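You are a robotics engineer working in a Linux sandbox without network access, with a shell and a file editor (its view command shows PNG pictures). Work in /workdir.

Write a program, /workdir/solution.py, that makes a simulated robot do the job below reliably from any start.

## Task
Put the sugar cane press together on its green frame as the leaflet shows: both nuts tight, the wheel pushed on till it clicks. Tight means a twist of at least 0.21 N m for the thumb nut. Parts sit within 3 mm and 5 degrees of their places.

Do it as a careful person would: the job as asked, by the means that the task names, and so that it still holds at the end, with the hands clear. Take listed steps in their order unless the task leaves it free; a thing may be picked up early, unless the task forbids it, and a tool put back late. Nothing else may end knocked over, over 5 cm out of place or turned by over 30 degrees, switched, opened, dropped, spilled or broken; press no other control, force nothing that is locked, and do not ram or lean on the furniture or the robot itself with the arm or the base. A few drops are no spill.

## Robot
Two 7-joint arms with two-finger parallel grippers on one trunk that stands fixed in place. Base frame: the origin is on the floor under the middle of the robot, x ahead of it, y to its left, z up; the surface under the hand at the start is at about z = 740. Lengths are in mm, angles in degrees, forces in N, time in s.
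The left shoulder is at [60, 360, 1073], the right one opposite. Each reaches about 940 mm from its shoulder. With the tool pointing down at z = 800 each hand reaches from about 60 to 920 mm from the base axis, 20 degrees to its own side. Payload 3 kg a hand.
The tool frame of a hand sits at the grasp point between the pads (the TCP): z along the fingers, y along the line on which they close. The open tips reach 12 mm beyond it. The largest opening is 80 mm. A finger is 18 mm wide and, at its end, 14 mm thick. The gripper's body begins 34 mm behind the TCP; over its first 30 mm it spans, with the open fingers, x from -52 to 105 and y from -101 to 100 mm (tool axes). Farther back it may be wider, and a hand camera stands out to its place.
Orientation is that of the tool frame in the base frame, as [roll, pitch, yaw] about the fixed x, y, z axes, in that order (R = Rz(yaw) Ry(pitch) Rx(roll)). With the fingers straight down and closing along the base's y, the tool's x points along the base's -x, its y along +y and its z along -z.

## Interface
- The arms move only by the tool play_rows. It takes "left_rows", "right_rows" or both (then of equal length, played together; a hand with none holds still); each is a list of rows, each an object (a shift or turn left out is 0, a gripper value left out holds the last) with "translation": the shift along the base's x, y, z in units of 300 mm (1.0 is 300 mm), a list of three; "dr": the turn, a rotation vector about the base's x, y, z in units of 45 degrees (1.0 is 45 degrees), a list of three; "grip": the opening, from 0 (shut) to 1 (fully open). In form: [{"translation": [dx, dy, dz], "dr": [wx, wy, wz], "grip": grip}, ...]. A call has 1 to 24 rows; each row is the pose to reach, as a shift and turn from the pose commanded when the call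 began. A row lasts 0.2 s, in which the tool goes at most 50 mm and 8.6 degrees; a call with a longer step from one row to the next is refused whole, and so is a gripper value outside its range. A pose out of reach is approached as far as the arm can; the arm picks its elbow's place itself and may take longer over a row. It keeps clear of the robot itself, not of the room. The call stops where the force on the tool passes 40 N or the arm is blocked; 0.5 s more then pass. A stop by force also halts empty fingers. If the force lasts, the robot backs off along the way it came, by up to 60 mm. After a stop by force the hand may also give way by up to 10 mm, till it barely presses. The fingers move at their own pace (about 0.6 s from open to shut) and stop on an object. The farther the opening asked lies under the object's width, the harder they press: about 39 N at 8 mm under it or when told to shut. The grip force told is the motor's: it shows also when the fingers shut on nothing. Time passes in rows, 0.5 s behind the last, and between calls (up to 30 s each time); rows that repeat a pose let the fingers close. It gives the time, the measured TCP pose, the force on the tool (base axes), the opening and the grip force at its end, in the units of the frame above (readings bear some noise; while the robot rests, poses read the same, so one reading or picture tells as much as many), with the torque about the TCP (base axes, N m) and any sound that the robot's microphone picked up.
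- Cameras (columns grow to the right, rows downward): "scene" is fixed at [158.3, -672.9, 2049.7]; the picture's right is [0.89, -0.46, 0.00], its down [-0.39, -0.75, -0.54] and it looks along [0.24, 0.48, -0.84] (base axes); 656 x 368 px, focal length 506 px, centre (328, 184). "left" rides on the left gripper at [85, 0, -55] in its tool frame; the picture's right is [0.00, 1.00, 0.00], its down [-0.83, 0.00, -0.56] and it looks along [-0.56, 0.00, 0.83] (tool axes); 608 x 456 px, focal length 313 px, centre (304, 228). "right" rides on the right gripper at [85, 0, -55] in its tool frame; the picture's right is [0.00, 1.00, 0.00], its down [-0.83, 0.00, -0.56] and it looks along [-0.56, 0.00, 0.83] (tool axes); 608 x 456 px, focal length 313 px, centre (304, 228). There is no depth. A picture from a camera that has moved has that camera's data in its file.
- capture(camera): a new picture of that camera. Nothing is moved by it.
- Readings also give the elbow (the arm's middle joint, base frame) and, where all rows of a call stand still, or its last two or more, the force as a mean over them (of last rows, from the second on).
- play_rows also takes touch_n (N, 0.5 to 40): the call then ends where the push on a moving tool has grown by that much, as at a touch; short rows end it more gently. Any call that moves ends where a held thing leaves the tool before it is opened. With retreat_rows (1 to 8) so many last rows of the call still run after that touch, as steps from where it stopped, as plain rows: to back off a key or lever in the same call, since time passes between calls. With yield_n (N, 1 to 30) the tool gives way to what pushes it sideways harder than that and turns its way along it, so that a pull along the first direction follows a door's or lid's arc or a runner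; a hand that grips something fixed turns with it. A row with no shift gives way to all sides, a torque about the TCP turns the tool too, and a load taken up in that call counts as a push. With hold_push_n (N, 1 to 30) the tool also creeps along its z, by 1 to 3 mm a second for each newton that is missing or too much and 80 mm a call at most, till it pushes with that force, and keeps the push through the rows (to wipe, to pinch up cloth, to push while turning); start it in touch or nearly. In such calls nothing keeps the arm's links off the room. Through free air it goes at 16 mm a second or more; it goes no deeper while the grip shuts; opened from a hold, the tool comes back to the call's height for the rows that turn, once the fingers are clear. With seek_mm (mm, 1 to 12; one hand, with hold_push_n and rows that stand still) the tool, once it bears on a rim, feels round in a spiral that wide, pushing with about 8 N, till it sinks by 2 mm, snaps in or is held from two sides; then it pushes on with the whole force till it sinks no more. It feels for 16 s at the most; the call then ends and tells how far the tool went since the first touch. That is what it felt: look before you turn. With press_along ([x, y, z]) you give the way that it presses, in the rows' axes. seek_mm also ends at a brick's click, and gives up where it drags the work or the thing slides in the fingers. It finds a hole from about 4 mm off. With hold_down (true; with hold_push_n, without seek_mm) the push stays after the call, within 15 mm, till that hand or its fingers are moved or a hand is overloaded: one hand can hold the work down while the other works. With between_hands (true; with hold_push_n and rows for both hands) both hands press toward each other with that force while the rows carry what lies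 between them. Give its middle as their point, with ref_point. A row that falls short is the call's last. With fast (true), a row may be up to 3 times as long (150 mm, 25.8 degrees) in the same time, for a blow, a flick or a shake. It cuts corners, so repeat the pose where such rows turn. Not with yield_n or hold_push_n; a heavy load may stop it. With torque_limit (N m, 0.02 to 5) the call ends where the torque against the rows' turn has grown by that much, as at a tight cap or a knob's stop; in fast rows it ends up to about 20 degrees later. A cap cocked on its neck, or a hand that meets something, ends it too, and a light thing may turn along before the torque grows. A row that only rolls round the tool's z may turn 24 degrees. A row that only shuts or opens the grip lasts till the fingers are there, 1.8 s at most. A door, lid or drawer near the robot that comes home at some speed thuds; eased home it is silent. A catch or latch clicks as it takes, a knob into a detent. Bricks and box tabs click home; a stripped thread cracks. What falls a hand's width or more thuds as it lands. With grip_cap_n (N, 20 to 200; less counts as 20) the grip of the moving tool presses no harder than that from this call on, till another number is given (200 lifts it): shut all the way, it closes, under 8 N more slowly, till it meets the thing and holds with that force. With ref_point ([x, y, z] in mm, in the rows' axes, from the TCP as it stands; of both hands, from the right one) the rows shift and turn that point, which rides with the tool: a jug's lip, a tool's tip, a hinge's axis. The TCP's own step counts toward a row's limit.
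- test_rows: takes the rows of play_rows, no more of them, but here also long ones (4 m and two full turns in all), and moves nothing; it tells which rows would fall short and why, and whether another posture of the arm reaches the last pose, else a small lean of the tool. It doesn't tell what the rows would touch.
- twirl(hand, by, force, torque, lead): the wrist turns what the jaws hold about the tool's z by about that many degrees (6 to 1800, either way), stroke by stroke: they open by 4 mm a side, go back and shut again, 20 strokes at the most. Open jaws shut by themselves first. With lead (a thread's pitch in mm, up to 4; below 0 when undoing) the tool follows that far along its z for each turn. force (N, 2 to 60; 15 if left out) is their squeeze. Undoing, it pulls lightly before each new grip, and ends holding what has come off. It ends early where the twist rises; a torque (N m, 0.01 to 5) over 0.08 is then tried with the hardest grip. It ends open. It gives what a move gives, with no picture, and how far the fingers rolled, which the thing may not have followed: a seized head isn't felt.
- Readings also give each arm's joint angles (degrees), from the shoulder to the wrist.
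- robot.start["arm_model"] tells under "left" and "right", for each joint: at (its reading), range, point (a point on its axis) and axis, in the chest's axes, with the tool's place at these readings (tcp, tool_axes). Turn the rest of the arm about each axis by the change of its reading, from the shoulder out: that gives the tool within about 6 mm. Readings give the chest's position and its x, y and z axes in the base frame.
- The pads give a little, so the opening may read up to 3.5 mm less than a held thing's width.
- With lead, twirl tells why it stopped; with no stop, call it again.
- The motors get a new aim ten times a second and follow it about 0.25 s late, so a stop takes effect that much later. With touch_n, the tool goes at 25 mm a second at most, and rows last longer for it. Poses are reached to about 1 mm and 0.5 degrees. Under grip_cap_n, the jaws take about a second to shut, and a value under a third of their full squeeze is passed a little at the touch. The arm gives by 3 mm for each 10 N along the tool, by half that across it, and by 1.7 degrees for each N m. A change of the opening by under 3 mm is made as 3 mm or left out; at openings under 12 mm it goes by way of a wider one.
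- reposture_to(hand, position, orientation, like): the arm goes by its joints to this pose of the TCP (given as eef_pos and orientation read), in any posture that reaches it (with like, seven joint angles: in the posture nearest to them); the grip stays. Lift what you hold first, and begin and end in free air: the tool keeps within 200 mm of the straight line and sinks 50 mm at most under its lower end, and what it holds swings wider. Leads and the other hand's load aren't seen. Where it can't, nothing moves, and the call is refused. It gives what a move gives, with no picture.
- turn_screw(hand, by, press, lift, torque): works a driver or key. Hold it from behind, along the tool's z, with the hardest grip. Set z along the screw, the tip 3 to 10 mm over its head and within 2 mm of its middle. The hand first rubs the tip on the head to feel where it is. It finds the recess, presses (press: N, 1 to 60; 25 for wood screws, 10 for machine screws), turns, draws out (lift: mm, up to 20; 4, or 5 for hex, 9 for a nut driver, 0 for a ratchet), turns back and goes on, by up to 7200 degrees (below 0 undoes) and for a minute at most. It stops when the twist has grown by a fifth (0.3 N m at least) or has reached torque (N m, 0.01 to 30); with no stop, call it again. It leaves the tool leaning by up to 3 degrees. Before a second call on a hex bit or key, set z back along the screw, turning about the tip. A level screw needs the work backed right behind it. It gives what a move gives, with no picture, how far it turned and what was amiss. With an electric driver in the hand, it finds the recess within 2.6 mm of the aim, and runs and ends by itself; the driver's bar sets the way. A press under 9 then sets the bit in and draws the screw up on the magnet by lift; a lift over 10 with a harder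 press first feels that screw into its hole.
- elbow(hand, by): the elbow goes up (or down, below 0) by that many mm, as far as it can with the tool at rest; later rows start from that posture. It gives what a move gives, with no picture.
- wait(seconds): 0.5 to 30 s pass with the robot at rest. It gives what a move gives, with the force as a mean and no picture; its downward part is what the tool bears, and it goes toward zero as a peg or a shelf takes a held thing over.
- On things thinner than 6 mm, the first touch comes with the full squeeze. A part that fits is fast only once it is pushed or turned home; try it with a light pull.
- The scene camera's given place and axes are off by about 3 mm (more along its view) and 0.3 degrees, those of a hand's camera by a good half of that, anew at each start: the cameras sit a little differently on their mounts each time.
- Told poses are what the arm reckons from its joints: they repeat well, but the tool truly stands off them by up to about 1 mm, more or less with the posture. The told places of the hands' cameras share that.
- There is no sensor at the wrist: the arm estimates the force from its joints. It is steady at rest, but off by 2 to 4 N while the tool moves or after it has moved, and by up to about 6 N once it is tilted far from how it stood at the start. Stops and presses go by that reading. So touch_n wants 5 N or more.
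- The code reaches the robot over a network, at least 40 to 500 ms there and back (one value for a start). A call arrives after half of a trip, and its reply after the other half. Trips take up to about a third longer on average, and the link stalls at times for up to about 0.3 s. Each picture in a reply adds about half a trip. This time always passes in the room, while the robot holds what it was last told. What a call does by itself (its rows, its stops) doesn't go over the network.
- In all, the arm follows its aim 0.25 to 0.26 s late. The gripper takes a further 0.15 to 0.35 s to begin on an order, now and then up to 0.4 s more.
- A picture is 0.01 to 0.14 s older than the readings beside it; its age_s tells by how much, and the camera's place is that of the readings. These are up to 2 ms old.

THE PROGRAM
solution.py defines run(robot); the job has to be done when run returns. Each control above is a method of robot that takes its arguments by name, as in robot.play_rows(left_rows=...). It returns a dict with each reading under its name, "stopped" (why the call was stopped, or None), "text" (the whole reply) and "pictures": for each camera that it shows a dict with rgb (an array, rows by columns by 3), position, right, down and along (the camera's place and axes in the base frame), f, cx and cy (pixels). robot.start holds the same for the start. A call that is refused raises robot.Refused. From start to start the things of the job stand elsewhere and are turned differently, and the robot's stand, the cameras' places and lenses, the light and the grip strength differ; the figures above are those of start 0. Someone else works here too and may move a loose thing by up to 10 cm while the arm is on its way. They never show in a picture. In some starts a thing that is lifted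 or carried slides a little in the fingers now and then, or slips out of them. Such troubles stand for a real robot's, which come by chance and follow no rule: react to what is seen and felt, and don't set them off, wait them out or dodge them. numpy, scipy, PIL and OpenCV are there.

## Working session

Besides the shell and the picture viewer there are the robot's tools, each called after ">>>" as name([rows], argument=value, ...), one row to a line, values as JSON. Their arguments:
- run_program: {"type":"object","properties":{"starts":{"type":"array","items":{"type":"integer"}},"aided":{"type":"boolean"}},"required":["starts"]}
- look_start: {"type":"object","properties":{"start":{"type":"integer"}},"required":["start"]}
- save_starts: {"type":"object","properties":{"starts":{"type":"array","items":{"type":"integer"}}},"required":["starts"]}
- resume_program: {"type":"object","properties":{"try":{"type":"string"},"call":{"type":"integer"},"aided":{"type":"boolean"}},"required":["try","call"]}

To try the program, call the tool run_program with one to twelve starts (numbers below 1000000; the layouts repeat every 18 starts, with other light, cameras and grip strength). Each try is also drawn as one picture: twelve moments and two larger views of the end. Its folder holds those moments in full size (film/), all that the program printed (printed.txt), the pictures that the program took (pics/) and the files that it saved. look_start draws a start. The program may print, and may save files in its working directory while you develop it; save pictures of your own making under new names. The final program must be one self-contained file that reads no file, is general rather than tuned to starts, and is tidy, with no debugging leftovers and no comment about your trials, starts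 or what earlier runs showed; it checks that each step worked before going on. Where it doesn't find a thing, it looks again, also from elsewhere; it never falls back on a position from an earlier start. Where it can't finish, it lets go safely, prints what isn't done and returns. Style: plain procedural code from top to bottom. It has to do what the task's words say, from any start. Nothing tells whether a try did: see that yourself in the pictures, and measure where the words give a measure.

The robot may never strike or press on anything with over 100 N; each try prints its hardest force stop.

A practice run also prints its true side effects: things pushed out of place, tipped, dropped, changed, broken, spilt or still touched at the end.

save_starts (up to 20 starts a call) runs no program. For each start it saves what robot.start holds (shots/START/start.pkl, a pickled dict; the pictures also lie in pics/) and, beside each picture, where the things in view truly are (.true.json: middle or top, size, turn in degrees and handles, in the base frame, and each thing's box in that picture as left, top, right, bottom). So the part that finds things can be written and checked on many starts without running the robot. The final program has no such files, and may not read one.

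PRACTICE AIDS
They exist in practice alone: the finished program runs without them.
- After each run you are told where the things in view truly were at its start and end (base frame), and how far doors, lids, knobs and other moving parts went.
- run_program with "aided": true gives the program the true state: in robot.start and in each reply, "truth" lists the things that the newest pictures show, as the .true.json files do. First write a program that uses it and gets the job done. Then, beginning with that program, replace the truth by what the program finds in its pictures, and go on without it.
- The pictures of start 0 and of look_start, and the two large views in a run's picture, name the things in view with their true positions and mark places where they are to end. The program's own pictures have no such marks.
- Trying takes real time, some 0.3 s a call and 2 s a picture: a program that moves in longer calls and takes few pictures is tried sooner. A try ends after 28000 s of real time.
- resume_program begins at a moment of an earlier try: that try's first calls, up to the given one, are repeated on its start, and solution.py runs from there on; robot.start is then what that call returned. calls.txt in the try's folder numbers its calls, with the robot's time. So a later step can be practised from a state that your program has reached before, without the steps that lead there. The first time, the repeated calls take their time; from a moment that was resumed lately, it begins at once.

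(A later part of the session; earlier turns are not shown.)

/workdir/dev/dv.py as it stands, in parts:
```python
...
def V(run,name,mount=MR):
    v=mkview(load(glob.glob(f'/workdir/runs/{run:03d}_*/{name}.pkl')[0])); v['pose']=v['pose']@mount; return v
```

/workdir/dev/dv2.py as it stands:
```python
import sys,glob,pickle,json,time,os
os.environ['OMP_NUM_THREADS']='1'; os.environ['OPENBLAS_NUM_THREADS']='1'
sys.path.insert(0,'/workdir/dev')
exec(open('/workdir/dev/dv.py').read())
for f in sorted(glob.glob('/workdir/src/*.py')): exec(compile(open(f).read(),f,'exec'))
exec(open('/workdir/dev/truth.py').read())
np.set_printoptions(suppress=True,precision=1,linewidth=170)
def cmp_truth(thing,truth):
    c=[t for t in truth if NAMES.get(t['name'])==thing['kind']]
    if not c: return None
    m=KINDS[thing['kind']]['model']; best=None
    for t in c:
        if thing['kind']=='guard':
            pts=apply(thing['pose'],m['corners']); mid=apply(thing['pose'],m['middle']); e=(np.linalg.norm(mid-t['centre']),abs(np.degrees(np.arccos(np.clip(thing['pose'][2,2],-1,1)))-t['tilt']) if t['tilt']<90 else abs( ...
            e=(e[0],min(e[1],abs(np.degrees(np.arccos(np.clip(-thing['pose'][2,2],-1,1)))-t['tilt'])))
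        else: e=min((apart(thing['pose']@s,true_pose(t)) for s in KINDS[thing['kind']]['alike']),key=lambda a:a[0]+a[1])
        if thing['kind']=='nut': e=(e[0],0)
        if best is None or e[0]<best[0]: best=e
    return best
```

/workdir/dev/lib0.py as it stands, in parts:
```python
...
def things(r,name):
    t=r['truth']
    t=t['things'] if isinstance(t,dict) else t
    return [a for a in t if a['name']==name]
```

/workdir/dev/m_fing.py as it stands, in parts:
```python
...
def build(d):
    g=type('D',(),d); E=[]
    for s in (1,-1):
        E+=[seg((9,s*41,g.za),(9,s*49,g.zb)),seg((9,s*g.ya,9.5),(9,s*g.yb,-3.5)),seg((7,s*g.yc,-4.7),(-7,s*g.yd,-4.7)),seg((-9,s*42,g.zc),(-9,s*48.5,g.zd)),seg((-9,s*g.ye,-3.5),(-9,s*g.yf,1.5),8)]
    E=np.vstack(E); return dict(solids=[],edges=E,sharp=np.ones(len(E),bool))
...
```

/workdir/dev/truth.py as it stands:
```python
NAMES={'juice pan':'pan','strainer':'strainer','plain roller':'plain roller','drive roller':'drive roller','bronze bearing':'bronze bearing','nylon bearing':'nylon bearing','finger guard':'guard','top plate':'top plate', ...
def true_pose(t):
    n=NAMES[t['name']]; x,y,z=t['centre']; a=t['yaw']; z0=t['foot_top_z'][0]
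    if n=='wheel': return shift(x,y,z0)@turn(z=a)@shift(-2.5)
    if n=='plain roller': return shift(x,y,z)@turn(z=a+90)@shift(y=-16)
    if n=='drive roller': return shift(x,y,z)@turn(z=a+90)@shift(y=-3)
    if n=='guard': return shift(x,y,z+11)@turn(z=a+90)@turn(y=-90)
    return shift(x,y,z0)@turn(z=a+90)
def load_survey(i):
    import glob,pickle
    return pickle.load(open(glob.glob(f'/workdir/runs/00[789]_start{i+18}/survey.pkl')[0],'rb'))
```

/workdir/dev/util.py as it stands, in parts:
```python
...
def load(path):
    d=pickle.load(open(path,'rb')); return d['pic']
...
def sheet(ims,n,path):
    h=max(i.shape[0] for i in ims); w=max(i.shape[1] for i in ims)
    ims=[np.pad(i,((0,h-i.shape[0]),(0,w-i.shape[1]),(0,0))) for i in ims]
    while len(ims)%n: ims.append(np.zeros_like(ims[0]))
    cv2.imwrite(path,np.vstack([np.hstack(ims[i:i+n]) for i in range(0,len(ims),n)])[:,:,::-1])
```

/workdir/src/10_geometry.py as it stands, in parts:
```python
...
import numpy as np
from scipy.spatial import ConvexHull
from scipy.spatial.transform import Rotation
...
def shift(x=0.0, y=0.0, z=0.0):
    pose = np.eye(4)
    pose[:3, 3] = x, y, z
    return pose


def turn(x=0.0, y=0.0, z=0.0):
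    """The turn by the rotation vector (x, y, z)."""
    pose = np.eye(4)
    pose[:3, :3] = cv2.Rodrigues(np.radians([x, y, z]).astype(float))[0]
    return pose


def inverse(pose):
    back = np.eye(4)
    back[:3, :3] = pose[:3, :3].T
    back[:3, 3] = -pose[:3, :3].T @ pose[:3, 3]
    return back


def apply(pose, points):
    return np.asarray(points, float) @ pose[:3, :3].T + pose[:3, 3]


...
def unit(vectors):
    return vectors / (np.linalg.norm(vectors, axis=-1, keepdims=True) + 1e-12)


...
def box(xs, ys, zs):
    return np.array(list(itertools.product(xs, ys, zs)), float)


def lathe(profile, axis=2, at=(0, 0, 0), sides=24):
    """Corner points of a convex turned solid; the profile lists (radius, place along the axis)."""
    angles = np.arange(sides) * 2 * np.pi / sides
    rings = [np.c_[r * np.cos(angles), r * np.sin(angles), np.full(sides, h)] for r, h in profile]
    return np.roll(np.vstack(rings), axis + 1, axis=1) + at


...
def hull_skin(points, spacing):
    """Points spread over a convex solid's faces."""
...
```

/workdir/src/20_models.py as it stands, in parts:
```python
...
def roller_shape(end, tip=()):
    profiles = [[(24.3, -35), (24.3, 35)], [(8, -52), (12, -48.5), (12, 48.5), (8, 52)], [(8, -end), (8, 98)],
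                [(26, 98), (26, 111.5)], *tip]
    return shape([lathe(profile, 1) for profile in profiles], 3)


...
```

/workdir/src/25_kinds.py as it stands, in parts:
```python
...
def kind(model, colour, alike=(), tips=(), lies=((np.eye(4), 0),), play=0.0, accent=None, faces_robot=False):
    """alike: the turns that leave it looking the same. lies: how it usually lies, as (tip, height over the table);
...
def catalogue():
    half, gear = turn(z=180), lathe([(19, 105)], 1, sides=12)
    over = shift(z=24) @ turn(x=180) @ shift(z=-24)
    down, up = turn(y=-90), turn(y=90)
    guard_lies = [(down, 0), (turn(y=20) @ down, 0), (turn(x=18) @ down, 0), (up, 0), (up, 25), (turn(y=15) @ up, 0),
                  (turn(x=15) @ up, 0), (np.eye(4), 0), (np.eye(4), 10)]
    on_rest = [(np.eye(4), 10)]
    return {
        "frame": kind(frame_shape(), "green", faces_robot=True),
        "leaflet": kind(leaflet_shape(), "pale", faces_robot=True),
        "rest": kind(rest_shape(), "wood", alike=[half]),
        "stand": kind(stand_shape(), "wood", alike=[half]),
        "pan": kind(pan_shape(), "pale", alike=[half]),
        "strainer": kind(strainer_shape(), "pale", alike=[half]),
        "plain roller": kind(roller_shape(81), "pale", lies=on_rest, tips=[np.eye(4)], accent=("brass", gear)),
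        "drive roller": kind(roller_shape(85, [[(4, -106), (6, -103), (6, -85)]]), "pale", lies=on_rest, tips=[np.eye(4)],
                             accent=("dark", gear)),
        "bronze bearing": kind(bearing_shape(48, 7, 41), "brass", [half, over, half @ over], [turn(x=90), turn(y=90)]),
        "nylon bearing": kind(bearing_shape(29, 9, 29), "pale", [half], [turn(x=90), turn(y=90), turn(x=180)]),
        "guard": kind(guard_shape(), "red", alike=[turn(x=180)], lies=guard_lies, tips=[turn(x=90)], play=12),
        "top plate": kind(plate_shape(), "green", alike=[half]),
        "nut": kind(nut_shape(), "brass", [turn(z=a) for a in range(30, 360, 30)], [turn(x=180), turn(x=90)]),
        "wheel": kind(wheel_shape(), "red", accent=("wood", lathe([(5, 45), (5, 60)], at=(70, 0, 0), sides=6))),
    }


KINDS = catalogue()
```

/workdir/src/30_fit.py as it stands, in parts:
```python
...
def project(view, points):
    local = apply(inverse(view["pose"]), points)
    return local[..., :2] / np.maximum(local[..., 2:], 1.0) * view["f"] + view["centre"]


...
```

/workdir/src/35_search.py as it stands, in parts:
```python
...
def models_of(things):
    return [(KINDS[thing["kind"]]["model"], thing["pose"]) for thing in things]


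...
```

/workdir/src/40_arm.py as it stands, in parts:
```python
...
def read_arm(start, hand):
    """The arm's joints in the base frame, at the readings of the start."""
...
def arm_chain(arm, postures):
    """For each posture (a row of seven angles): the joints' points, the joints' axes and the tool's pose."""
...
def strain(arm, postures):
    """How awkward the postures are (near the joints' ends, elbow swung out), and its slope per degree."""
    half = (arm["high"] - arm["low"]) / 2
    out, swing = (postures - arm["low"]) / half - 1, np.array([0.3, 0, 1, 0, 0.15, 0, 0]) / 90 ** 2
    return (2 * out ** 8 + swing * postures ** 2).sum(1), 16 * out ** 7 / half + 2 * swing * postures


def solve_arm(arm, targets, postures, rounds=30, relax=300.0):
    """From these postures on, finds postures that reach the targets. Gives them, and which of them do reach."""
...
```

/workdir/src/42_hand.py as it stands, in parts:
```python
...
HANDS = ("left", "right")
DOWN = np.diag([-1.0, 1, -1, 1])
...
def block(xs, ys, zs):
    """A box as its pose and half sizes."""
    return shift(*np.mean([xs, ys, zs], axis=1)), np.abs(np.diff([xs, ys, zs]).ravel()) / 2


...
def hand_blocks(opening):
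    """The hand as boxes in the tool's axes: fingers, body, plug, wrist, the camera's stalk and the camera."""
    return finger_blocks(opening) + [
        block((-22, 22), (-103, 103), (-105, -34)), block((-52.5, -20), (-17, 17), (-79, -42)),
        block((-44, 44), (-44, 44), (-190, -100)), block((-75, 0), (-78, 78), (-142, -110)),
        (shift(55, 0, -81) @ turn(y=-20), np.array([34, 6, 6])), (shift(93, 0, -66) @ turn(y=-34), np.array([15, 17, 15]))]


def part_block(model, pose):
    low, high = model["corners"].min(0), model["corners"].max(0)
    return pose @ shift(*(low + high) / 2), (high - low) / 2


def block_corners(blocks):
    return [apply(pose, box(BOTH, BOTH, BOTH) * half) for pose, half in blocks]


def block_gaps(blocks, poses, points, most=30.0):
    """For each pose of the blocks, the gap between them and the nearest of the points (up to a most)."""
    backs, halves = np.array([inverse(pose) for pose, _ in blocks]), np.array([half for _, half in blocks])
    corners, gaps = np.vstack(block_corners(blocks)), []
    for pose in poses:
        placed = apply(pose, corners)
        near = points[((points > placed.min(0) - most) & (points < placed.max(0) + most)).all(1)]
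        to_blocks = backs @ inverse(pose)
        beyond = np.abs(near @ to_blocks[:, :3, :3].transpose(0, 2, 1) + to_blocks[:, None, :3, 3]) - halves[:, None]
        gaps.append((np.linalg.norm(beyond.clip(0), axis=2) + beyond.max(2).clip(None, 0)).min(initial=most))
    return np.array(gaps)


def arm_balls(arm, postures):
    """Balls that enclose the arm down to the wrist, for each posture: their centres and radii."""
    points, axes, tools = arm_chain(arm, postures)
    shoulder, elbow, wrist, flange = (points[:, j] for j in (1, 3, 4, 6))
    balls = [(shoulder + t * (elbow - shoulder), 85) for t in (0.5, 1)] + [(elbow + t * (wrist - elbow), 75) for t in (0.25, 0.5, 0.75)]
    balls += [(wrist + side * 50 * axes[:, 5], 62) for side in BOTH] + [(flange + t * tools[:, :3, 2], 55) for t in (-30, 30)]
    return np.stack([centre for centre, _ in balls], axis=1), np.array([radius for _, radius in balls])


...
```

```bash
cd /workdir
python - <<'EOF'
p='src/25_kinds.py'; s=open(p).read()
s=s.replace('''    on_rest = [(np.eye(4), 10)]
''','''    on_rest, rolled = [(np.eye(4), 10)], [turn(y=a) for a in range(15, 360, 15)]
''')
s=s.replace('''kind(roller_shape(81), "pale", lies=on_rest, tips=[np.eye(4)], accent=("brass", gear))''','''kind(roller_shape(81), "pale", rolled, [np.eye(4)], on_rest, accent=("brass", gear))''')
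s=s.replace('''"pale", lies=on_rest, tips=[np.eye(4)],
                             accent=("dark", gear))''','''"pale", rolled, [np.eye(4)], on_rest,
                             accent=("dark", gear))''')
open(p,'w').write(s)
p='src/42_hand.py'; s=open(p).read()
a=s.index('def block_gaps'); b=s.index('def arm_balls')
s=s[:a]+'''def block_gaps(blocks, poses, points, most):
    """For each pose of the blocks, the gap between them and the nearest of the points (up to a most)."""
    backs, halves = np.array([inverse(pose) for pose, _ in blocks]), np.array([half for _, half in blocks])
    corners, gaps = np.vstack(block_corners(blocks)), []
    low, high = corners.min(0) - most, corners.max(0) + most
    for pose in poses:
        x, y, z = near = inverse(pose)[:3, :3] @ points.T + inverse(pose)[:3, 3:]
        near = near[:, (z < high[2]) & (z > low[2]) & (x > low[0]) & (x < high[0]) & (y > low[1]) & (y < high[1])]
        beyond = np.abs(backs[:, :3, :3] @ near + backs[:, :3, 3:]) - halves[..., None]
        gaps.append(beyond.max(1).min(initial=most))
    return np.array(gaps)


'''+s[b:]
open(p,'w').write(s)
EOF
cat > src/45_grips.py <<'EOF'


# ---------------------------------------------------------------- how the parts are held, and where they go

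X, Y, Z = np.eye(3)
WIDE, NARROW = 14, 5


def grips(points, closing, toward, width, leans=(0,), cost=0.0):
    """Tool poses in a part's axes: the fingers close along one axis, point along another and lean about the first."""
    found = []
    for point, side, lean in itertools.product(points, BOTH, leans):
        pose = shift(*point)
        pose[:3, :3] = np.c_[np.cross(side * closing, toward), side * closing, toward]
        found.append(dict(pose=pose @ turn(y=lean), width=width, cost=cost + (lean / 30) ** 2))
    return found


def handling(name, ways, stops, lets):
    """ways: the grips. stops: where the part waits over its seat while the camera lines it up.
    lets: where it may be let go of, from its seat, each with a cost."""
    path, skin = [shift(z=-back) for back in (0, 15, 30)], KINDS[name]["model"]["skin"]
    ways = [way for way in ways if block_gaps(hand_blocks(way["width"] + WIDE), way["pose"] @ path, skin, 5).min() > 1]
    KINDS[name].update(grips=ways, stops=stops, lets=lets)


def describe_handling():
    def heights(*values):
        return [shift(z=value) for value in values]

    def drops(*values):
        return [(shift(z=value), value / 10) for value in values]

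    some, many = (0, 15, -15, 30, -30), (0, 15, -15, 30, -30, 45, -45)
    handling("pan", grips([(-73.3, 0, 21)], X, -Z, 1.5, some) + grips([(45, 47, 21), (-45, 47, 21)], Y, -Z, 1.5, some, 1.5),
             heights(175, 16), drops(0))
    handling("strainer", grips([(0, 0, 30)], X, -Z, 7.8, some), heights(175, 38),
             [(shift(x=-58) @ turn(y=-tilt) @ shift(x=58), tilt / 10) for tilt in (12, 15, 18)])
    for name, stops in (("plain roller", heights(125, 14)), ("drive roller", heights(75, 14))):
        handling(name, grips([(0, 12, 3)], X, -Z, 48.6, some) + grips([(0, 0, 3), (0, 22, 3)], X, -Z, 48.6, some, 0.5), stops, drops(0))
    handling("bronze bearing", grips(box((0, 5, -5), (0,), (42, 46)), Y, -Z, 21, many), heights(115, 84), drops(0, 4, 8))
    handling("nylon bearing", grips([(0, 0, 26), (0, 0, 29)], Y, -Z, 21, many), heights(66, 35), drops(0, 4, 8))
    handling("guard", grips([(0, 0, 44)], X, -Z, 5, some) + grips([(0, 25, 44), (0, -25, 44)], X, -Z, 5, some, 0.7)
             + grips([(2, 0, 31.6)], Z, -X, 36.8, some, 0.5) + grips([(2, 39.1, 0)], Y, -X, 51.8, some, 0.5)
             + grips([(-17, 0, 0)], Y, X, 38, some, 1) + grips([(-17, 0, 0)], Z, X, 38, some, 1),
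             [shift(-2, 0, 138), shift(-1, 0, 64)], drops(0, 5, 10))
    handling("top plate", grips([(0, 0, 23)], X, -Z, 14) + grips([(0, 0, 25)], X, -Z, 14, some, 0.3), heights(50, 29), drops(0))
    handling("nut", grips([(0, 0, 15.5)], Y, -Z, 29.2), heights(45, 21), drops(0))
    handling("wheel", [way for a in range(0, 180, 30) for way in grips([(0, 0, 25)], turn(z=a)[:3, 1], -Z, 30.2, (0, 20, -20))],
             heights(70, 27), [(turn(z=a), 0) for a in range(0, 360, 30)])


describe_handling()

# The leaflet's steps, in its order: the part and its seat in the frame's axes.
STEPS = [("pan", shift(-36, 0, 10)), ("strainer", shift(-36, 0, 11.5)), ("plain roller", shift(z=84)),
         ("bronze bearing", shift(0, 63, 85)), ("bronze bearing", shift(0, -63, 85)), ("drive roller", shift(z=134)),
         ("nylon bearing", shift(0, 63, 133)), ("nylon bearing", shift(0, -63, 133)), ("guard", shift(-43.1, 0, 110)),
         ("top plate", shift(z=164)), ("nut", shift(-26, 63, 172)), ("nut", shift(26, -63, 172)),
         ("wheel", shift(0, -85, 134) @ turn(x=90))]
EOF
cat > src/50_room.py <<'EOF'


# ---------------------------------------------------------------- keeping clear of things

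def hand_skin(opening):
    return np.vstack([hull_skin(corners, 7) for corners in block_corners(hand_blocks(opening))])


def room_of(cell, things, arms=()):
    """What has to be kept clear of: points on these things, on these arms and on both arms' pedestals."""
    ball = hull_skin(box(BOTH, BOTH, BOTH), 0.4)
    points = [apply(pose, model["skin"]) for model, pose in models_of(things)]
    points += [lathe([(95, -h) for h in range(130, 340, 30)], at=arm["points"][1]) for arm in cell["arms"].values()]
    for arm in arms:
        centres, radii = arm_balls(arm, arm["posture"][None])
        points += [centre + radius * unit(ball) for centre, radius in zip(centres[0], radii)]
        points.append(apply(arm["now"], hand_skin(arm["opening"])))
    points = np.vstack(points)
    return dict(points=points, tree=cKDTree(points), table=cell["table"])


def wall_gaps(room, points):
    """How far points are from the table's top, the wall behind it and the railing at its right end."""
    table = room["table"]
    return np.min([points[..., 2] - table["z"], table["high"][0] - points[..., 0], points[..., 1] - table["low"][1]], axis=0)


def hand_gaps(room, blocks, tools, most):
    corners = np.vstack(block_corners(blocks))
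    to_walls = [wall_gaps(room, apply(tool, corners)).min() for tool in tools]
    return np.minimum(to_walls, block_gaps(blocks, tools, room["points"], most))


def arm_gaps(room, arm, postures):
    centres, radii = arm_balls(arm, postures)
    return (np.minimum(room["tree"].query(centres, distance_upper_bound=150)[0], wall_gaps(room, centres)) - radii).min(1)


def other_arm(cell, arm):
    return cell["arms"][HANDS[arm["hand"] == HANDS[0]]]


def postures_for(room, arm, tools):
    """For each tool pose, the easiest posture that keeps the arm clear, and its cost (infinite where there is none)."""
    seeds = [(0, 0, 0, 110, bend, 70, roll) for bend in (0, 70, -70) for roll in (-130, -45, 40)]
    seeds = np.array(seeds if (tools[:, 2, 2] > -0.8).any() else seeds[:3], float)
    postures, reached = solve_arm(arm, np.repeat(tools, len(seeds), 0), np.tile(seeds, (len(tools), 1)))
    costs = posture_costs(room, arm, postures, reached).reshape(len(tools), -1)
    return postures.reshape(len(tools), -1, 7)[np.arange(len(tools)), costs.argmin(1)], costs.min(1)


def posture_costs(room, arm, postures, reached):
    gaps = arm_gaps(room, arm, postures)
    return np.where(reached & (gaps > 3), strain(arm, postures)[0] + 15 / gaps.clip(3, 60), np.inf)


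def route(cell, arm, goal):
    """Postures by which the arm gets to this one without coming near anything; none if there is no such way."""
    room = room_of(cell, [thing for thing in cell["things"] if thing is not arm["load"]], [other_arm(cell, arm)])
    blocks = hand_blocks(arm["opening"])
    if arm["load"]:
        blocks.append(part_block(KINDS[arm["load"]["kind"]]["model"], arm["hold"]))

    def leg_cost(begin, end):
        postures = np.linspace(begin, end, 3 + int(np.abs(end - begin).max() / 4))
        gaps = np.minimum(hand_gaps(room, blocks, arm_chain(arm, postures)[2], 35), arm_gaps(room, arm, postures))
        wanted = np.minimum(np.minimum(gaps[0] + 6 * np.arange(len(gaps)), gaps[-1] + 6 * np.arange(len(gaps))[::-1]), 35)
        if gaps.min() < min(8, gaps[0] - 1, gaps[-1] - 1):
            return np.inf
        return 1 + len(gaps) / 10 + (wanted - gaps).clip(0).max() / 3

    def raised(posture):
        tools = np.array([shift(z=rise) @ arm_chain(arm, posture[None])[2][0] for rise in (80, 180, 300)])
        postures, reached = solve_arm(arm, tools, np.tile(posture, (len(tools), 1)), relax=100)
        return list(postures[reached])

    begin = arm["posture"]
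    best = leg_cost(begin, goal), [goal]
    if best[0] > 2.5 + np.abs(goal - begin).max() / 40:
        firsts = [(0, [])] + [(leg_cost(begin, posture), [posture]) for posture in raised(begin)]
        lasts = [(0, [goal])] + [(leg_cost(posture, goal), [posture, goal]) for posture in raised(goal)]
        for middle in ([], [arm["home"]]):
            for (before, first), (after, last) in itertools.product(firsts, lasts):
                if before + after + 1 < best[0]:
                    marks = ([begin] + first)[-1:] + middle + last[:1]
                    cost = before + after + sum(leg_cost(*leg) for leg in zip(marks, marks[1:]))
                    best = min(best, (cost, first + middle + last), key=lambda entry: entry[0])
            if best[0] < np.inf:
                break
    return best[1] if best[0] < np.inf else []
EOF
cat > src/55_plan.py <<'EOF'


# ---------------------------------------------------------------- choosing hands, grips and postures

BACK_OFF = 110


def stations(cell, thing, places, lift, numbers=None):
    """The ways in which a hand can hold the thing at one of these places (pose, cost). Open, it comes or leaves along
    its fingers; shut, it comes or leaves by the lift (a shift in the base frame). numbers picks some of the grips."""
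    what, room = KINDS[thing["kind"]], room_of(cell, [other for other in cell["things"] if other is not thing])
    centres = np.array([pose[:3, 3] for pose, _ in places])
    near = dict(room, points=room["points"][cKDTree(centres).query(room["points"])[0] < what["model"]["radius"] + 230])
    offers = []
    for number in range(len(what["grips"])) if numbers is None else numbers:
        grip = what["grips"][number]
        shut, opened = hand_blocks(grip["width"]), [(spare, hand_blocks(grip["width"] + spare)) for spare in (WIDE, NARROW)]
        for (place, cost), same in itertools.product(places, what["alike"]):
            tool = place @ same @ grip["pose"]
            if tool[2, 2] > 0.1 or hand_gaps(near, opened[1][1], [tool], 1)[0] < 0.5:
                continue
            gap = hand_gaps(near, shut, [shift(*lift * part) @ tool for part in (0.1, 0.25, 0.5, 1)], 10).min()
            for spare, blocks in opened:
                least = min(gap, hand_gaps(near, blocks, [tool @ shift(z=-back) for back in (0, 20, 50)], 10).min())
                if least > 0.5:
                    offers.append(dict(thing=thing, number=number, place=place, same=same, tool=tool, opening=grip["width"] + spare,
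                                       cost=cost + grip["cost"] / 2 + 4 / least + 0.7 * (spare == NARROW), gap=least))
                if least >= min(gap, 4):
                    break
    offers = sorted(offers, key=lambda offer: offer["cost"])[:250]
    return [station for arm in cell["arms"].values() for station in reachable(room, arm, offers, lift)]


def reachable(room, arm, offers, lift):
    """Those of the offers that this arm can reach, with its postures when backed off and when lifted."""
    if not offers:
        return []
    tools = np.array([offer["tool"] for offer in offers])
    postures, costs = postures_for(room, arm, tools)
    costs += (-np.sign(arm["points"][0, 1]) * tools[:, 1, 3]).clip(0) / 250
    ends = [solve_arm(arm, moved, postures, 12, 100) for moved in (tools @ shift(z=-BACK_OFF), shift(*lift) @ tools)]
    costs += sum(posture_costs(room, arm, *end) for end in ends) / 4
    return [dict(offer, arm=arm, cost=offer["cost"] + cost, backed=backed, lifted=lifted)
            for offer, cost, backed, lifted in zip(offers, costs, ends[0][0], ends[1][0]) if cost < np.inf]


def pick_stations(cell, thing):
    return stations(cell, thing, [(thing["pose"], 0)], 60 * Z)


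def seat_stations(cell, thing, seat):
    what, seat = KINDS[thing["kind"]], cell["frame"]["pose"] @ seat
    return stations(cell, thing, [(seat @ let, cost) for let, cost in what["lets"]], seat[:3, :3] @ what["stops"][0][:3, 3])


def cheapest(found):
    """The cheapest station for each hand and grip."""
    return {(s["arm"]["hand"], s["number"]): s for s in sorted(found, key=lambda s: -s["cost"])}


def direct_plan(picks, puts):
    """The best pair of a pick and a put by the same hand and grip, if there is one."""
    puts = cheapest(puts)
    pairs = [(pick, puts[key]) for key, pick in cheapest(picks).items() if key in puts]
    return min(pairs, key=lambda pair: pair[0]["cost"] + pair[1]["cost"], default=None)


def handover_plan(cell, picks, puts):
    """A pick by one hand and a put by the other, with the way in which they meet, if there is one."""
    pairs = [(pick, put) for pick in cheapest(picks).values() for put in cheapest(puts).values() if pick["arm"] is not put["arm"]]
    plans = []
    for pick, put in sorted(pairs, key=lambda pair: pair[0]["cost"] + pair[1]["cost"])[:150]:
        what = KINDS[pick["thing"]["kind"]]
        giving, taking = (what["grips"][station["number"]] for station in (pick, put))
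        giver = np.vstack([hand_skin(giving["width"] + spare) for spare in (0, WIDE)])
        for same in what["alike"]:
            between = inverse(giving["pose"]) @ same @ taking["pose"]
            path = [between @ shift(z=-back) for back in (0, 25, 60)] + [shift(z=back) @ between for back in (25, 60)]
            gap = block_gaps(hand_blocks(taking["width"] + WIDE), path, giver, 15).min()
            meeting = gap > 2 and meeting_for(cell, pick["thing"], pick["arm"], put["arm"], between)
            if meeting:
                plans.append((pick["cost"] + put["cost"] + meeting["cost"] + 8 / gap, pick, dict(meeting, same=same), put))
        if len(plans) >= 5:
            break
    return min(plans, key=lambda plan: plan[0])[1:] if plans else None


def meeting_for(cell, thing, giver, taker, between):
    """Where two hands can meet, if the taker's tool stands like this to the giver's."""
    left, right = (Z, between[:3, 2])[::1 if giver["hand"] == "left" else -1]
    across = unit(right - left + 1e-3 * X)
    up = unit(np.cross(np.cross(across, -left - right + 1e-3 * (X + Y)), across))
    level = np.eye(4)
    level[:3, :3] = np.cross(across, up), across, up
    spots = box((480, 580), (-120, 0, 120), (cell["table"]["z"] + 340,))
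    gives = np.array([shift(*spot) @ turn(*angles) @ level for spot in spots for angles in box((0, 30, -30), (0, -35), (0,))])
    room = room_of(cell, [other for other in cell["things"] if other is not thing])
    (give, give_costs), (take, take_costs) = postures_for(room, giver, gives), postures_for(room, taker, gives @ between)
    (ones, radii), (others, _) = arm_balls(giver, give), arm_balls(taker, take)
    gaps = (np.linalg.norm(ones[:, :, None] - others[:, None], axis=3) - radii - radii[:, None]).min((1, 2))
    backed, reached = solve_arm(taker, gives @ between @ shift(z=-BACK_OFF), take, 12, 100)
    costs = np.where(reached & (gaps > 25), give_costs + take_costs + 60 / gaps.clip(25), np.inf)
    k = costs.argmin()
    return dict(cost=costs[k], give=give[k], backed=backed[k]) if costs[k] < np.inf else None


def free_places(cell, thing, count):
    """Places on the table, away from the press, where the thing could be put down: (pose, cost)."""
    what, frame = KINDS[thing["kind"]], cell["frame"]["pose"]
    flat = cKDTree(room_of(cell, [other for other in cell["things"] if other is not thing])["points"][:, :2])
    spots = apply(frame, box(np.arange(-220, 240, 20), np.arange(-480, 500, 20), (0,)))
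    span = np.linalg.norm(apply(what["rests"][0], what["model"]["corners"])[:, :2], axis=1).max()
    free = np.minimum(flat.query(spots[:, :2])[0], spots[:, 0] - cell["table"]["low"][0] - 15) - span
    costs = np.where(free > 8, 40 / free.clip(8, 70) + np.linalg.norm(spots - thing["pose"][:3, 3], axis=1) / 400, np.inf)
    places = []
    while len(places) < 8 * count and costs.min() < np.inf:
        spot = spots[costs.argmin()]
        places += [(shift(*spot) @ turn(z=yaw) @ what["rests"][0], costs.min()) for yaw in range(0, 360, 45)]
        costs[np.linalg.norm(spots - spot, axis=1) < 150] = np.inf
    return places
EOF
sed -i 's/from scipy.spatial import ConvexHull/from scipy.spatial import ConvexHull, cKDTree/' src/10_geometry.py
cat > dev/t_plan.py <<'EOF'
exec(open('/workdir/dev/dv2.py').read())
def mkcell(i):
    d=load_survey(i); things=pickle.load(open(f'/workdir/dev/known{i}.pkl','rb')); F=things[0]['pose']
    cell=dict(things=things,frame=things[0],table=dict(z=F[2,3],low=F[:2,3]+(-270,-590),high=F[:2,3]+(445,605)),arms={})
    for h,home in (('left',(350,500,1130)),('right',(380,-330,1130))):
        a=read_arm(d['start'],h); a.update(hand=h,opening=80,load=None,now=shift(*home)@DOWN)
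        q,ok=solve_arm(a,np.array([a['now']]),np.array([[0,0,0,110,0,70,0.]])); a['home']=a['posture']=q[0]; cell['arms'][h]=a
    return cell
def desc(s):
    g=KINDS[s['thing']['kind']]['grips'][s['number']]
    return f"{s['arm']['hand'][0]}#{s['number']} c{s['cost']:.1f} g{s['gap']:.1f} o{s['opening']-g['width']:.0f} t{np.degrees(np.arccos(-s['tool'][2,2].clip(-1,1))):.0f}"
if __name__=='__main__':
  for i in map(int,sys.argv[1:]):
    cell=mkcell(i); out=[]; T0=time.time()
    for name,seat in STEPS:
        t0=time.time()
        loose=[t for t in cell['things'] if t['kind']==name and not t.get('seated')]
        puts=seat_stations(cell,loose[0],seat); picks=[s for t in loose for s in pick_stations(cell,t)]
        plan=direct_plan(picks,puts); thing=loose[0]
        if plan: thing=plan[0]['thing']; r=desc(plan[0])+' > '+desc(plan[1])+f" h{(inverse(cell['frame']['pose']@seat)@plan[1]['place'])[2,3]:.0f}"
        else:
            plan=handover_plan(cell,picks,puts)
            r=f'HAND {desc(plan[0])} m{plan[1]["cost"]:.1f} {desc(plan[2])}' if plan else f'NONE {len(picks)} {len(puts)}'
        out.append(f'{name[:6]:6s} {r} {time.time()-t0:.0f}s')
        thing.update(seated=True,pose=cell['frame']['pose']@seat)
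    print(i,f'{time.time()-T0:.0f}s\n  '+'\n  '.join(out),flush=True)
EOF
python -c "
exec(open('/workdir/dev/dv2.py').read())
print({k:len(v['grips']) for k,v in KINDS.items() if 'grips' in v})"; python dev/t_plan.py 1 & python dev/t_plan.py 12 > /tmp/s2.txt 2>&1; wait; cat /tmp/s2.txt
```

```text
{'pan': 28, 'strainer': 10, 'plain roller': 20, 'drive roller': 20, 'bronze bearing': 84, 'nylon bearing': 28, 'guard': 42, 'top plate': 12, 'nut': 2, 'wheel': 25}
1 17s
  pan    r#23 c4.2 g5.9 o14 t30 > r#23 c6.4 g2.2 o14 t30 h0 0s
  strain NONE 6 7 0s
  plain  l#7 c1.8 g6.0 o14 t15 > l#7 c7.0 g2.0 o14 t45 h0 1s
  bronze NONE 356 0 2s
  bronze NONE 292 0 2s
  drive  l#7 c1.2 g10.0 o14 t0 > l#7 c2.1 g7.8 o14 t0 h0 2s
  nylon  r#15 c1.5 g10.0 o14 t15 > r#15 c10.2 g0.6 o5 t15 h8 2s
  nylon  r#3 c3.2 g2.7 o14 t30 > r#3 c10.8 g0.6 o5 t30 h8 1s
  guard  HAND r#35 c1.4 g10.0 o14 t1 m2.0 l#38 c2.8 g10.0 o14 t90 2s
  top pl l#1 c2.7 g10.0 o14 t0 > l#1 c1.0 g10.0 o14 t0 h0 0s
  nut    l#0 c2.1 g3.5 o14 t0 > l#0 c2.5 g3.2 o14 t0 h0 1s
  nut    NONE 0 76 0s
  wheel  r#11 c1.3 g10.0 o14 t0 > r#11 c1.6 g9.1 o14 t90 h0 2s
12 13s
  pan    r#18 c4.1 g5.3 o14 t30 > r#18 c5.5 g2.2 o14 t30 h0 0s
  strain l#5 c1.0 g10.0 o14 t0 > l#5 c6.1 g3.8 o14 t18 h18 0s
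  plain  NONE 68 0 1s
  bronze NONE 20 0 1s
  bronze NONE 20 0 1s
  drive  l#7 c1.2 g10.0 o14 t0 > l#7 c2.1 g7.8 o14 t0 h0 2s
  nylon  l#16 c2.3 g10.0 o14 t15 > l#16 c10.1 g0.6 o5 t15 h8 2s
  nylon  NONE 0 80 1s
  guard  NONE 0 100 1s
  top pl r#0 c1.4 g10.0 o14 t0 > r#0 c0.9 g10.0 o14 t0 h0 0s
  nut    r#0 c1.9 g3.2 o14 t0 > r#0 c2.7 g3.2 o14 t0 h0 0s
  nut    NONE 0 84 0s
  wheel  r#15 c0.9 g10.0 o14 t0 > r#15 c1.6 g9.1 o14 t90 h0 2s
```

```bash
cd /workdir && cat > dev/t_gap.py <<'EOF'
__name__='x'
exec(open('/workdir/dev/t_plan.py').read())
BN=['f0','f0','f1','f1','f2','f2','body','plug','wrist','conn','stalk','cam']
cell=mkcell(12); F=cell['frame']['pose']; done=[cell['frame']]
for name,seat in STEPS:
    what=KINDS[name]; pts=np.vstack([apply(p,m['skin']) for m,p in models_of(done)]); res=[]
    if name in sys.argv[1:]:
        for n,g in enumerate(what['grips']):
            for let,c in what['lets']:
                for same in what['alike']:
                    tool=F@seat@let@same@g['pose']
                    if tool[2,2]>-0.6: continue
                    bl=hand_blocks(g['width']+NARROW)
                    path=[tool@shift(z=-b) for b in (0,20,50)]+[shift(z=what['stops'][0][2,3]*k)@tool for k in (.1,.25,.5)]
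                    gs=np.array([block_gaps([b],path,pts,10) for b in bl]); k,j=np.unravel_index(gs.argmin(),gs.shape)
                    res.append((gs.min(),BN[k],j,n,(inverse(F)@tool)[:3,3],(inverse(F)@tool)[:3,0],(inverse(F)@tool)[:3,2]))
        res.sort(key=lambda r:-r[0]); print(name,seat[:3,3]); seen=set()
        for r in res:
            key=tuple(np.r_[r[4],10*r[5],10*r[6]].round())
            if key not in seen and len(seen)<9: seen.add(key); print('  %.1f %s %d #%d'%r[:4],*r[4:])
    done.append(dict(kind=name,pose=F@seat))
EOF
python dev/t_gap.py 'plain roller' 'bronze bearing' 'nylon bearing' strainer pan
```

```text
pan [-36.   0.  10.]
  2.2 f0 0 #18 [-81. -47.  31.] [-0.9  0.  -0.5] [ 0.5 -0.  -0.9]
  2.2 f0 0 #23 [-81.  47.  31.] [-0.9  0.  -0.5] [ 0.5 -0.  -0.9]
  -2.0 body 2 #7 [-109.3    0.    31. ] [ 0.  -1.  -0.3] [-0.   0.3 -1. ]
  -2.0 body 2 #2 [-109.3    0.    31. ] [-0.   1.  -0.3] [-0.  -0.3 -1. ]
  -7.6 plug 3 #16 [-81. -47.  31.] [-1.   0.  -0.3] [ 0.3 -0.  -1. ]
  -7.6 plug 3 #21 [-81.  47.  31.] [-1.   0.  -0.3] [ 0.3  0.  -1. ]
  -7.7 cam 0 #24 [-81.  47.  31.] [ 1. -0.  0.] [-0.  0. -1.]
  -7.7 cam 0 #27 [-81.  47.  31.] [ 0.9 -0.   0.5] [ 0.5 -0.  -0.9]
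  -7.7 cam 1 #25 [-81.  47.  31.] [ 1.  -0.   0.3] [ 0.3  0.  -1. ]
strainer [-36.    0.   11.5]
  3.8 plug 3 #0 [-48.1   0.   58. ] [-0.  1. -0.] [ 0.3  0.  -1. ]
  3.0 cam 0 #0 [-45.7   0.   55.5] [-0.  1. -0.] [ 0.3  0.  -1. ]
  2.1 conn 0 #0 [-43.5   0.   52.9] [-0.  1. -0.] [ 0.2  0.  -1. ]
  -4.6 wrist 0 #2 [-48.1   0.   58. ] [ 0.1 -1.  -0.2] [ 0.3  0.3 -0.9]
  -4.6 wrist 0 #2 [-48.1   0.   58. ] [ 0.1  1.  -0.2] [ 0.3 -0.3 -0.9]
  -7.5 plug 3 #1 [-48.1   0.   58. ] [-0.1  1.   0.2] [ 0.3  0.3 -0.9]
  -7.7 conn 0 #0 [-48.1   0.   58. ] [-0. -1.  0.] [ 0.3  0.  -1. ]
  -10.1 wrist 0 #1 [-45.7   0.   55.5] [-0.1  1.   0.2] [ 0.2  0.3 -0.9]
  -10.1 wrist 0 #2 [-45.7   0.   55.5] [ 0.1 -1.  -0.2] [ 0.2  0.3 -0.9]
plain roller [ 0.  0. 84.]
  8.8 stalk 0 #12 [ 2.1 22.  86.1] [-0.  1. -0.] [-0.7  0.  -0.7]
  7.7 stalk 3 #0 [ 2.1 12.  86.1] [-0.  1. -0.] [-0.7  0.  -0.7]
  6.0 f1 0 #0 [-2.1 12.  86.1] [-0.  1. -0.] [ 0.7 -0.  -0.7]
  4.8 f1 0 #13 [-2.1 22.  86.1] [-0.2  1.   0.2] [ 0.7  0.3 -0.7]
  4.2 wrist 0 #0 [ 0. 12. 87.] [-0.  1. -0.] [-0.  0. -1.]
  2.3 body 0 #12 [-2.1 22.  86.1] [-0.  1. -0.] [ 0.7 -0.  -0.7]
  2.1 cam 0 #9 [ 2.1 -0.  86.1] [ 0. -1.  0.] [-0.7  0.  -0.7]
  2.0 cam 3 #9 [-2.1 -0.  86.1] [ 0. -1.  0.] [ 0.7 -0.  -0.7]
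  2.0 cam 3 #7 [ 2.1 -0.  86.1] [-0.  1. -0.] [-0.7  0.  -0.7]
bronze bearing [ 0. 63. 85.]
  5.0 body 3 #42 [  5.  63. 139.] [-1.  0. -0.] [-0.  0. -1.]
  5.0 body 3 #28 [  5.  63. 135.] [-1.  0. -0.] [-0.  0. -1.]
  2.4 body 0 #50 [ -5.  63. 139.] [-1.   0.   0.3] [-0.3  0.  -1. ]
  2.0 body 0 #43 [  5.  63. 139.] [-1.   0.   0.3] [-0.3  0.  -1. ]
  2.0 body 0 #51 [  5.  63. 139.] [ 1.  -0.  -0.3] [-0.3  0.  -1. ]
  1.8 body 0 #15 [ -0.  63. 139.] [-1.   0.   0.3] [-0.3  0.  -1. ]
  1.0 body 0 #28 [  5.  63. 131.] [-1.  0. -0.] [-0.  0. -1.]
  0.7 plug 0 #16 [ -0.  63. 139.] [ 1.  -0.  -0.3] [-0.3  0.  -1. ]
  -0.0 body 0 #21 [ -0.  63. 139.] [-1.  0. -0.] [-0.  0. -1.]
bronze bearing [  0. -63.  85.]
  5.4 body 0 #77 [ -5. -63. 139.] [ 1. -0.  0.] [-0.  0. -1.]
  5.0 body 0 #28 [ -5. -63. 135.] [ 1. -0.  0.] [-0.  0. -1.]
  2.4 body 0 #50 [  5. -63. 139.] [ 1.  -0.   0.3] [ 0.3  0.  -1. ]
  2.0 body 0 #43 [ -5. -63. 139.] [ 1.  -0.   0.3] [ 0.3 -0.  -1. ]
  2.0 body 0 #51 [ -5. -63. 139.] [-1.   0.  -0.3] [ 0.3 -0.  -1. ]
  1.8 body 0 #15 [  0. -63. 139.] [ 1.  -0.   0.3] [ 0.3 -0.  -1. ]
  1.0 body 0 #28 [ -5. -63. 131.] [ 1. -0.  0.] [-0.  0. -1.]
  0.7 plug 0 #16 [  0. -63. 139.] [-1.   0.  -0.3] [ 0.3  0.  -1. ]
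  0.4 body 0 #14 [  0. -63. 139.] [ 1. -0.  0.] [-0.  0. -1.]
nylon bearing [  0.  63. 133.]
  0.6 f0 0 #0 [  0.  63. 167.] [-1.  0. -0.] [-0.  0. -1.]
  0.6 f0 0 #1 [  0.  63. 167.] [-1.   0.   0.3] [-0.3  0.  -1. ]
  0.6 f0 0 #3 [  0.  63. 167.] [-0.9  0.   0.5] [-0.5  0.  -0.9]
  0.6 f0 0 #7 [  0.  63. 167.] [ 1. -0.  0.] [-0.  0. -1.]
  0.6 f0 0 #9 [  0.  63. 167.] [ 1.  -0.  -0.3] [-0.3  0.  -1. ]
  0.6 f0 0 #11 [  0.  63. 167.] [ 0.9 -0.  -0.5] [-0.5  0.  -0.9]
  0.6 f0 0 #14 [  0.  63. 170.] [-1.  0. -0.] [-0.  0. -1.]
  0.6 f0 0 #15 [  0.  63. 170.] [-1.   0.   0.3] [-0.3  0.  -1. ]
  0.6 f0 0 #16 [  0.  63. 170.] [-1.   0.  -0.3] [ 0.3  0.  -1. ]
nylon bearing [  0. -63. 133.]
  0.6 f0 0 #20 [  0. -63. 170.] [-0.7  0.  -0.7] [ 0.7 -0.  -0.7]
  0.6 f0 0 #26 [  0. -63. 170.] [ 0.7 -0.   0.7] [ 0.7 -0.  -0.7]
  0.6 f0 0 #0 [  0. -63. 159.] [-1.  0. -0.] [-0.  0. -1.]
  0.6 f0 0 #0 [  0. -63. 163.] [-1.  0. -0.] [-0.  0. -1.]
  0.6 f0 0 #0 [  0. -63. 167.] [-1.  0. -0.] [-0.  0. -1.]
  0.6 f0 0 #1 [  0. -63. 163.] [-1.   0.   0.3] [-0.3  0.  -1. ]
  0.6 f0 0 #1 [  0. -63. 167.] [-1.   0.   0.3] [-0.3  0.  -1. ]
  0.6 f0 0 #2 [  0. -63. 163.] [-1.   0.  -0.3] [ 0.3  0.  -1. ]
  0.6 f0 0 #2 [  0. -63. 167.] [-1.   0.  -0.3] [ 0.3  0.  -1. ]
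```

```bash
cd /workdir && cat > dev/v_hand.py <<'EOF'
exec(open('/workdir/dev/dv2.py').read())
print(open('runs/005_start1/solution.py').read()[-1500:])
ims=[]
for k in range(6):
    d=pickle.load(open(f'runs/005_start1/hand{k}.pkl','rb')); print(d.keys())
    ims.append((255*(d['pic']['rgb']/255.)**.7).astype(np.uint8)[::-1,::-1])
sheet(ims,3,'/tmp/a.png')
EOF
python dev/v_hand.py
```

```text
b'))
    move(robot,'left',H,DOWN,grip=30)
    shot('right',f'hand5',H+[0,0,10],260,90,-56)
    pickle.dump(pose(LAST['r'],'left'),open(f'hand5_pose.pkl','wb'))
    move(robot,'right',[450,-400,1050],Rz(45)@DOWN)
    move(robot,'left',[380,430,1000],DOWN,grip=80)
    shot('left','strainer3',[379,431,755],190,-56,34)
    shot('left','strainer4',[379,431,755],230,-146,-28)
    shot('left','strainer5',[379,431,755],230,-56,-28)
    move(robot,'left',[380,300,1000],DOWN,grip=80)
    shot('left','pan3',[392,219,755],230,-105,-28)
    move(robot,'left',[380,400,1050],DOWN,grip=80)
    shot('right','wheel3',[468,-347,765],260,90,-30)
    shot('right','guard3',[677,-186,755],210,90,-30)
    shot('right','guard4',[677,-186,765],170,90,25)
    move(robot,'right',[450,-400,1050],Rz(45)@DOWN)
    shot('right','plate3',[311,-362,750],230,83,-28)
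    move(robot,'right',[331,-300,900],Rz(83)@DOWN)
    shot('right','nylon3',[331,-146,755],150,97,-25)
    move(robot,'right',[331,-200,900],Rz(83)@DOWN)
    shot('right','nylon4',[331,-146,769],120,97,34)
    shot('right','bronze4',[317,-72,788],120,79,34)
    shot('right','nut1',[313,-17,756],120,79,34)
    move(robot,'right',[450,-200,1050],Rz(90)@DOWN)
    shot('right','fr17',[517,-75,900],130,90,-30)
    move(robot,'right',[450,-200,1050],Rz(90)@DOWN)
    shot('right','fr18',[480,-75,860],150,90,20)
    shot('right','fr19',[480,-40,860],170,90,34)
    shot('right','fr20',[480,53,860],170,90,34)
    shot('right','fr21',[480,53,860],170,90,0)

dict_keys(['pic', 'truth', 'pose'])
dict_keys(['pic', 'truth', 'pose'])
dict_keys(['pic', 'truth', 'pose'])
dict_keys(['pic', 'truth', 'pose'])
dict_keys(['pic', 'truth', 'pose'])
dict_keys(['pic', 'truth', 'pose'])
```

View /tmp/a.png

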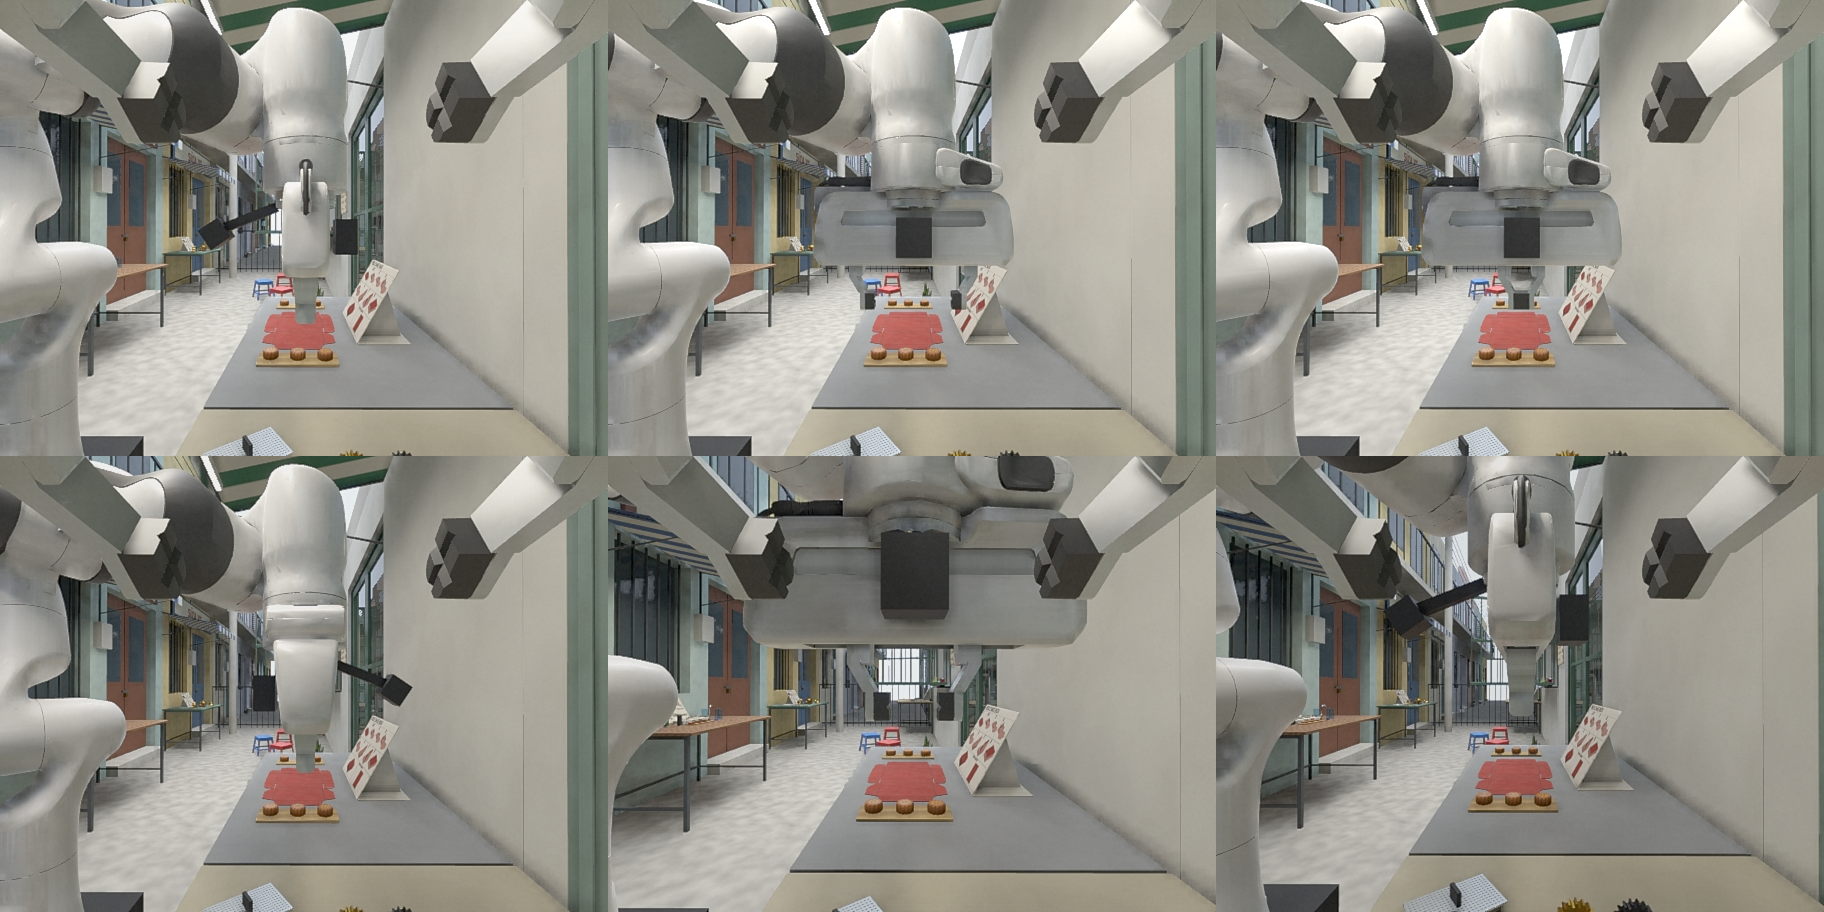

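```bash
cd /workdir && python - <<'EOF'
p='src/42_hand.py'; s=open(p).read()
s=s.replace('block((-75, 0), (-78, 78), (-142, -110)),','block((-32, 32), (-100, 88), (-148, -105)),')
s=s.replace('fingers, body, plug, wrist, the camera\'s stalk and the camera.','fingers, body, plug, wrist, its bulge and cable, the camera\'s stalk, the camera.')
open(p,'w').write(s)
EOF
cat > dev/v_hand.py <<'EOF'
exec(open('/workdir/dev/dv2.py').read())
ims=[]
for k in (0,1,3,4):
    d=pickle.load(open(f'runs/005_start1/hand{k}.pkl','rb')); P=pickle.load(open(f'runs/005_start1/hand{k}_pose.pkl','rb'))
    T=np.eye(4); T[:3,3]=P[0]; T[:3,:3]=P[1]
    v=V(5,f'hand{k}'); im=cv2.resize((255*(d['pic']['rgb']/255.)**.7).astype(np.uint8),None,fx=2,fy=2,interpolation=cv2.INTER_CUBIC)
    for c in block_corners(hand_blocks(80 if k<2 else 30)):
        cv2.polylines(im,[cv2.convexHull((2*project(v,apply(T,c))).round().astype(np.int32))],True,(255,0,255),1)
    ims.append(im[::-1,::-1][:700,300:950] if k<4 else im[::-1,::-1][:700,280:930])
sheet(ims,2,'/tmp/a.png')
EOF
python dev/v_hand.py
```

```text
(no output)
```

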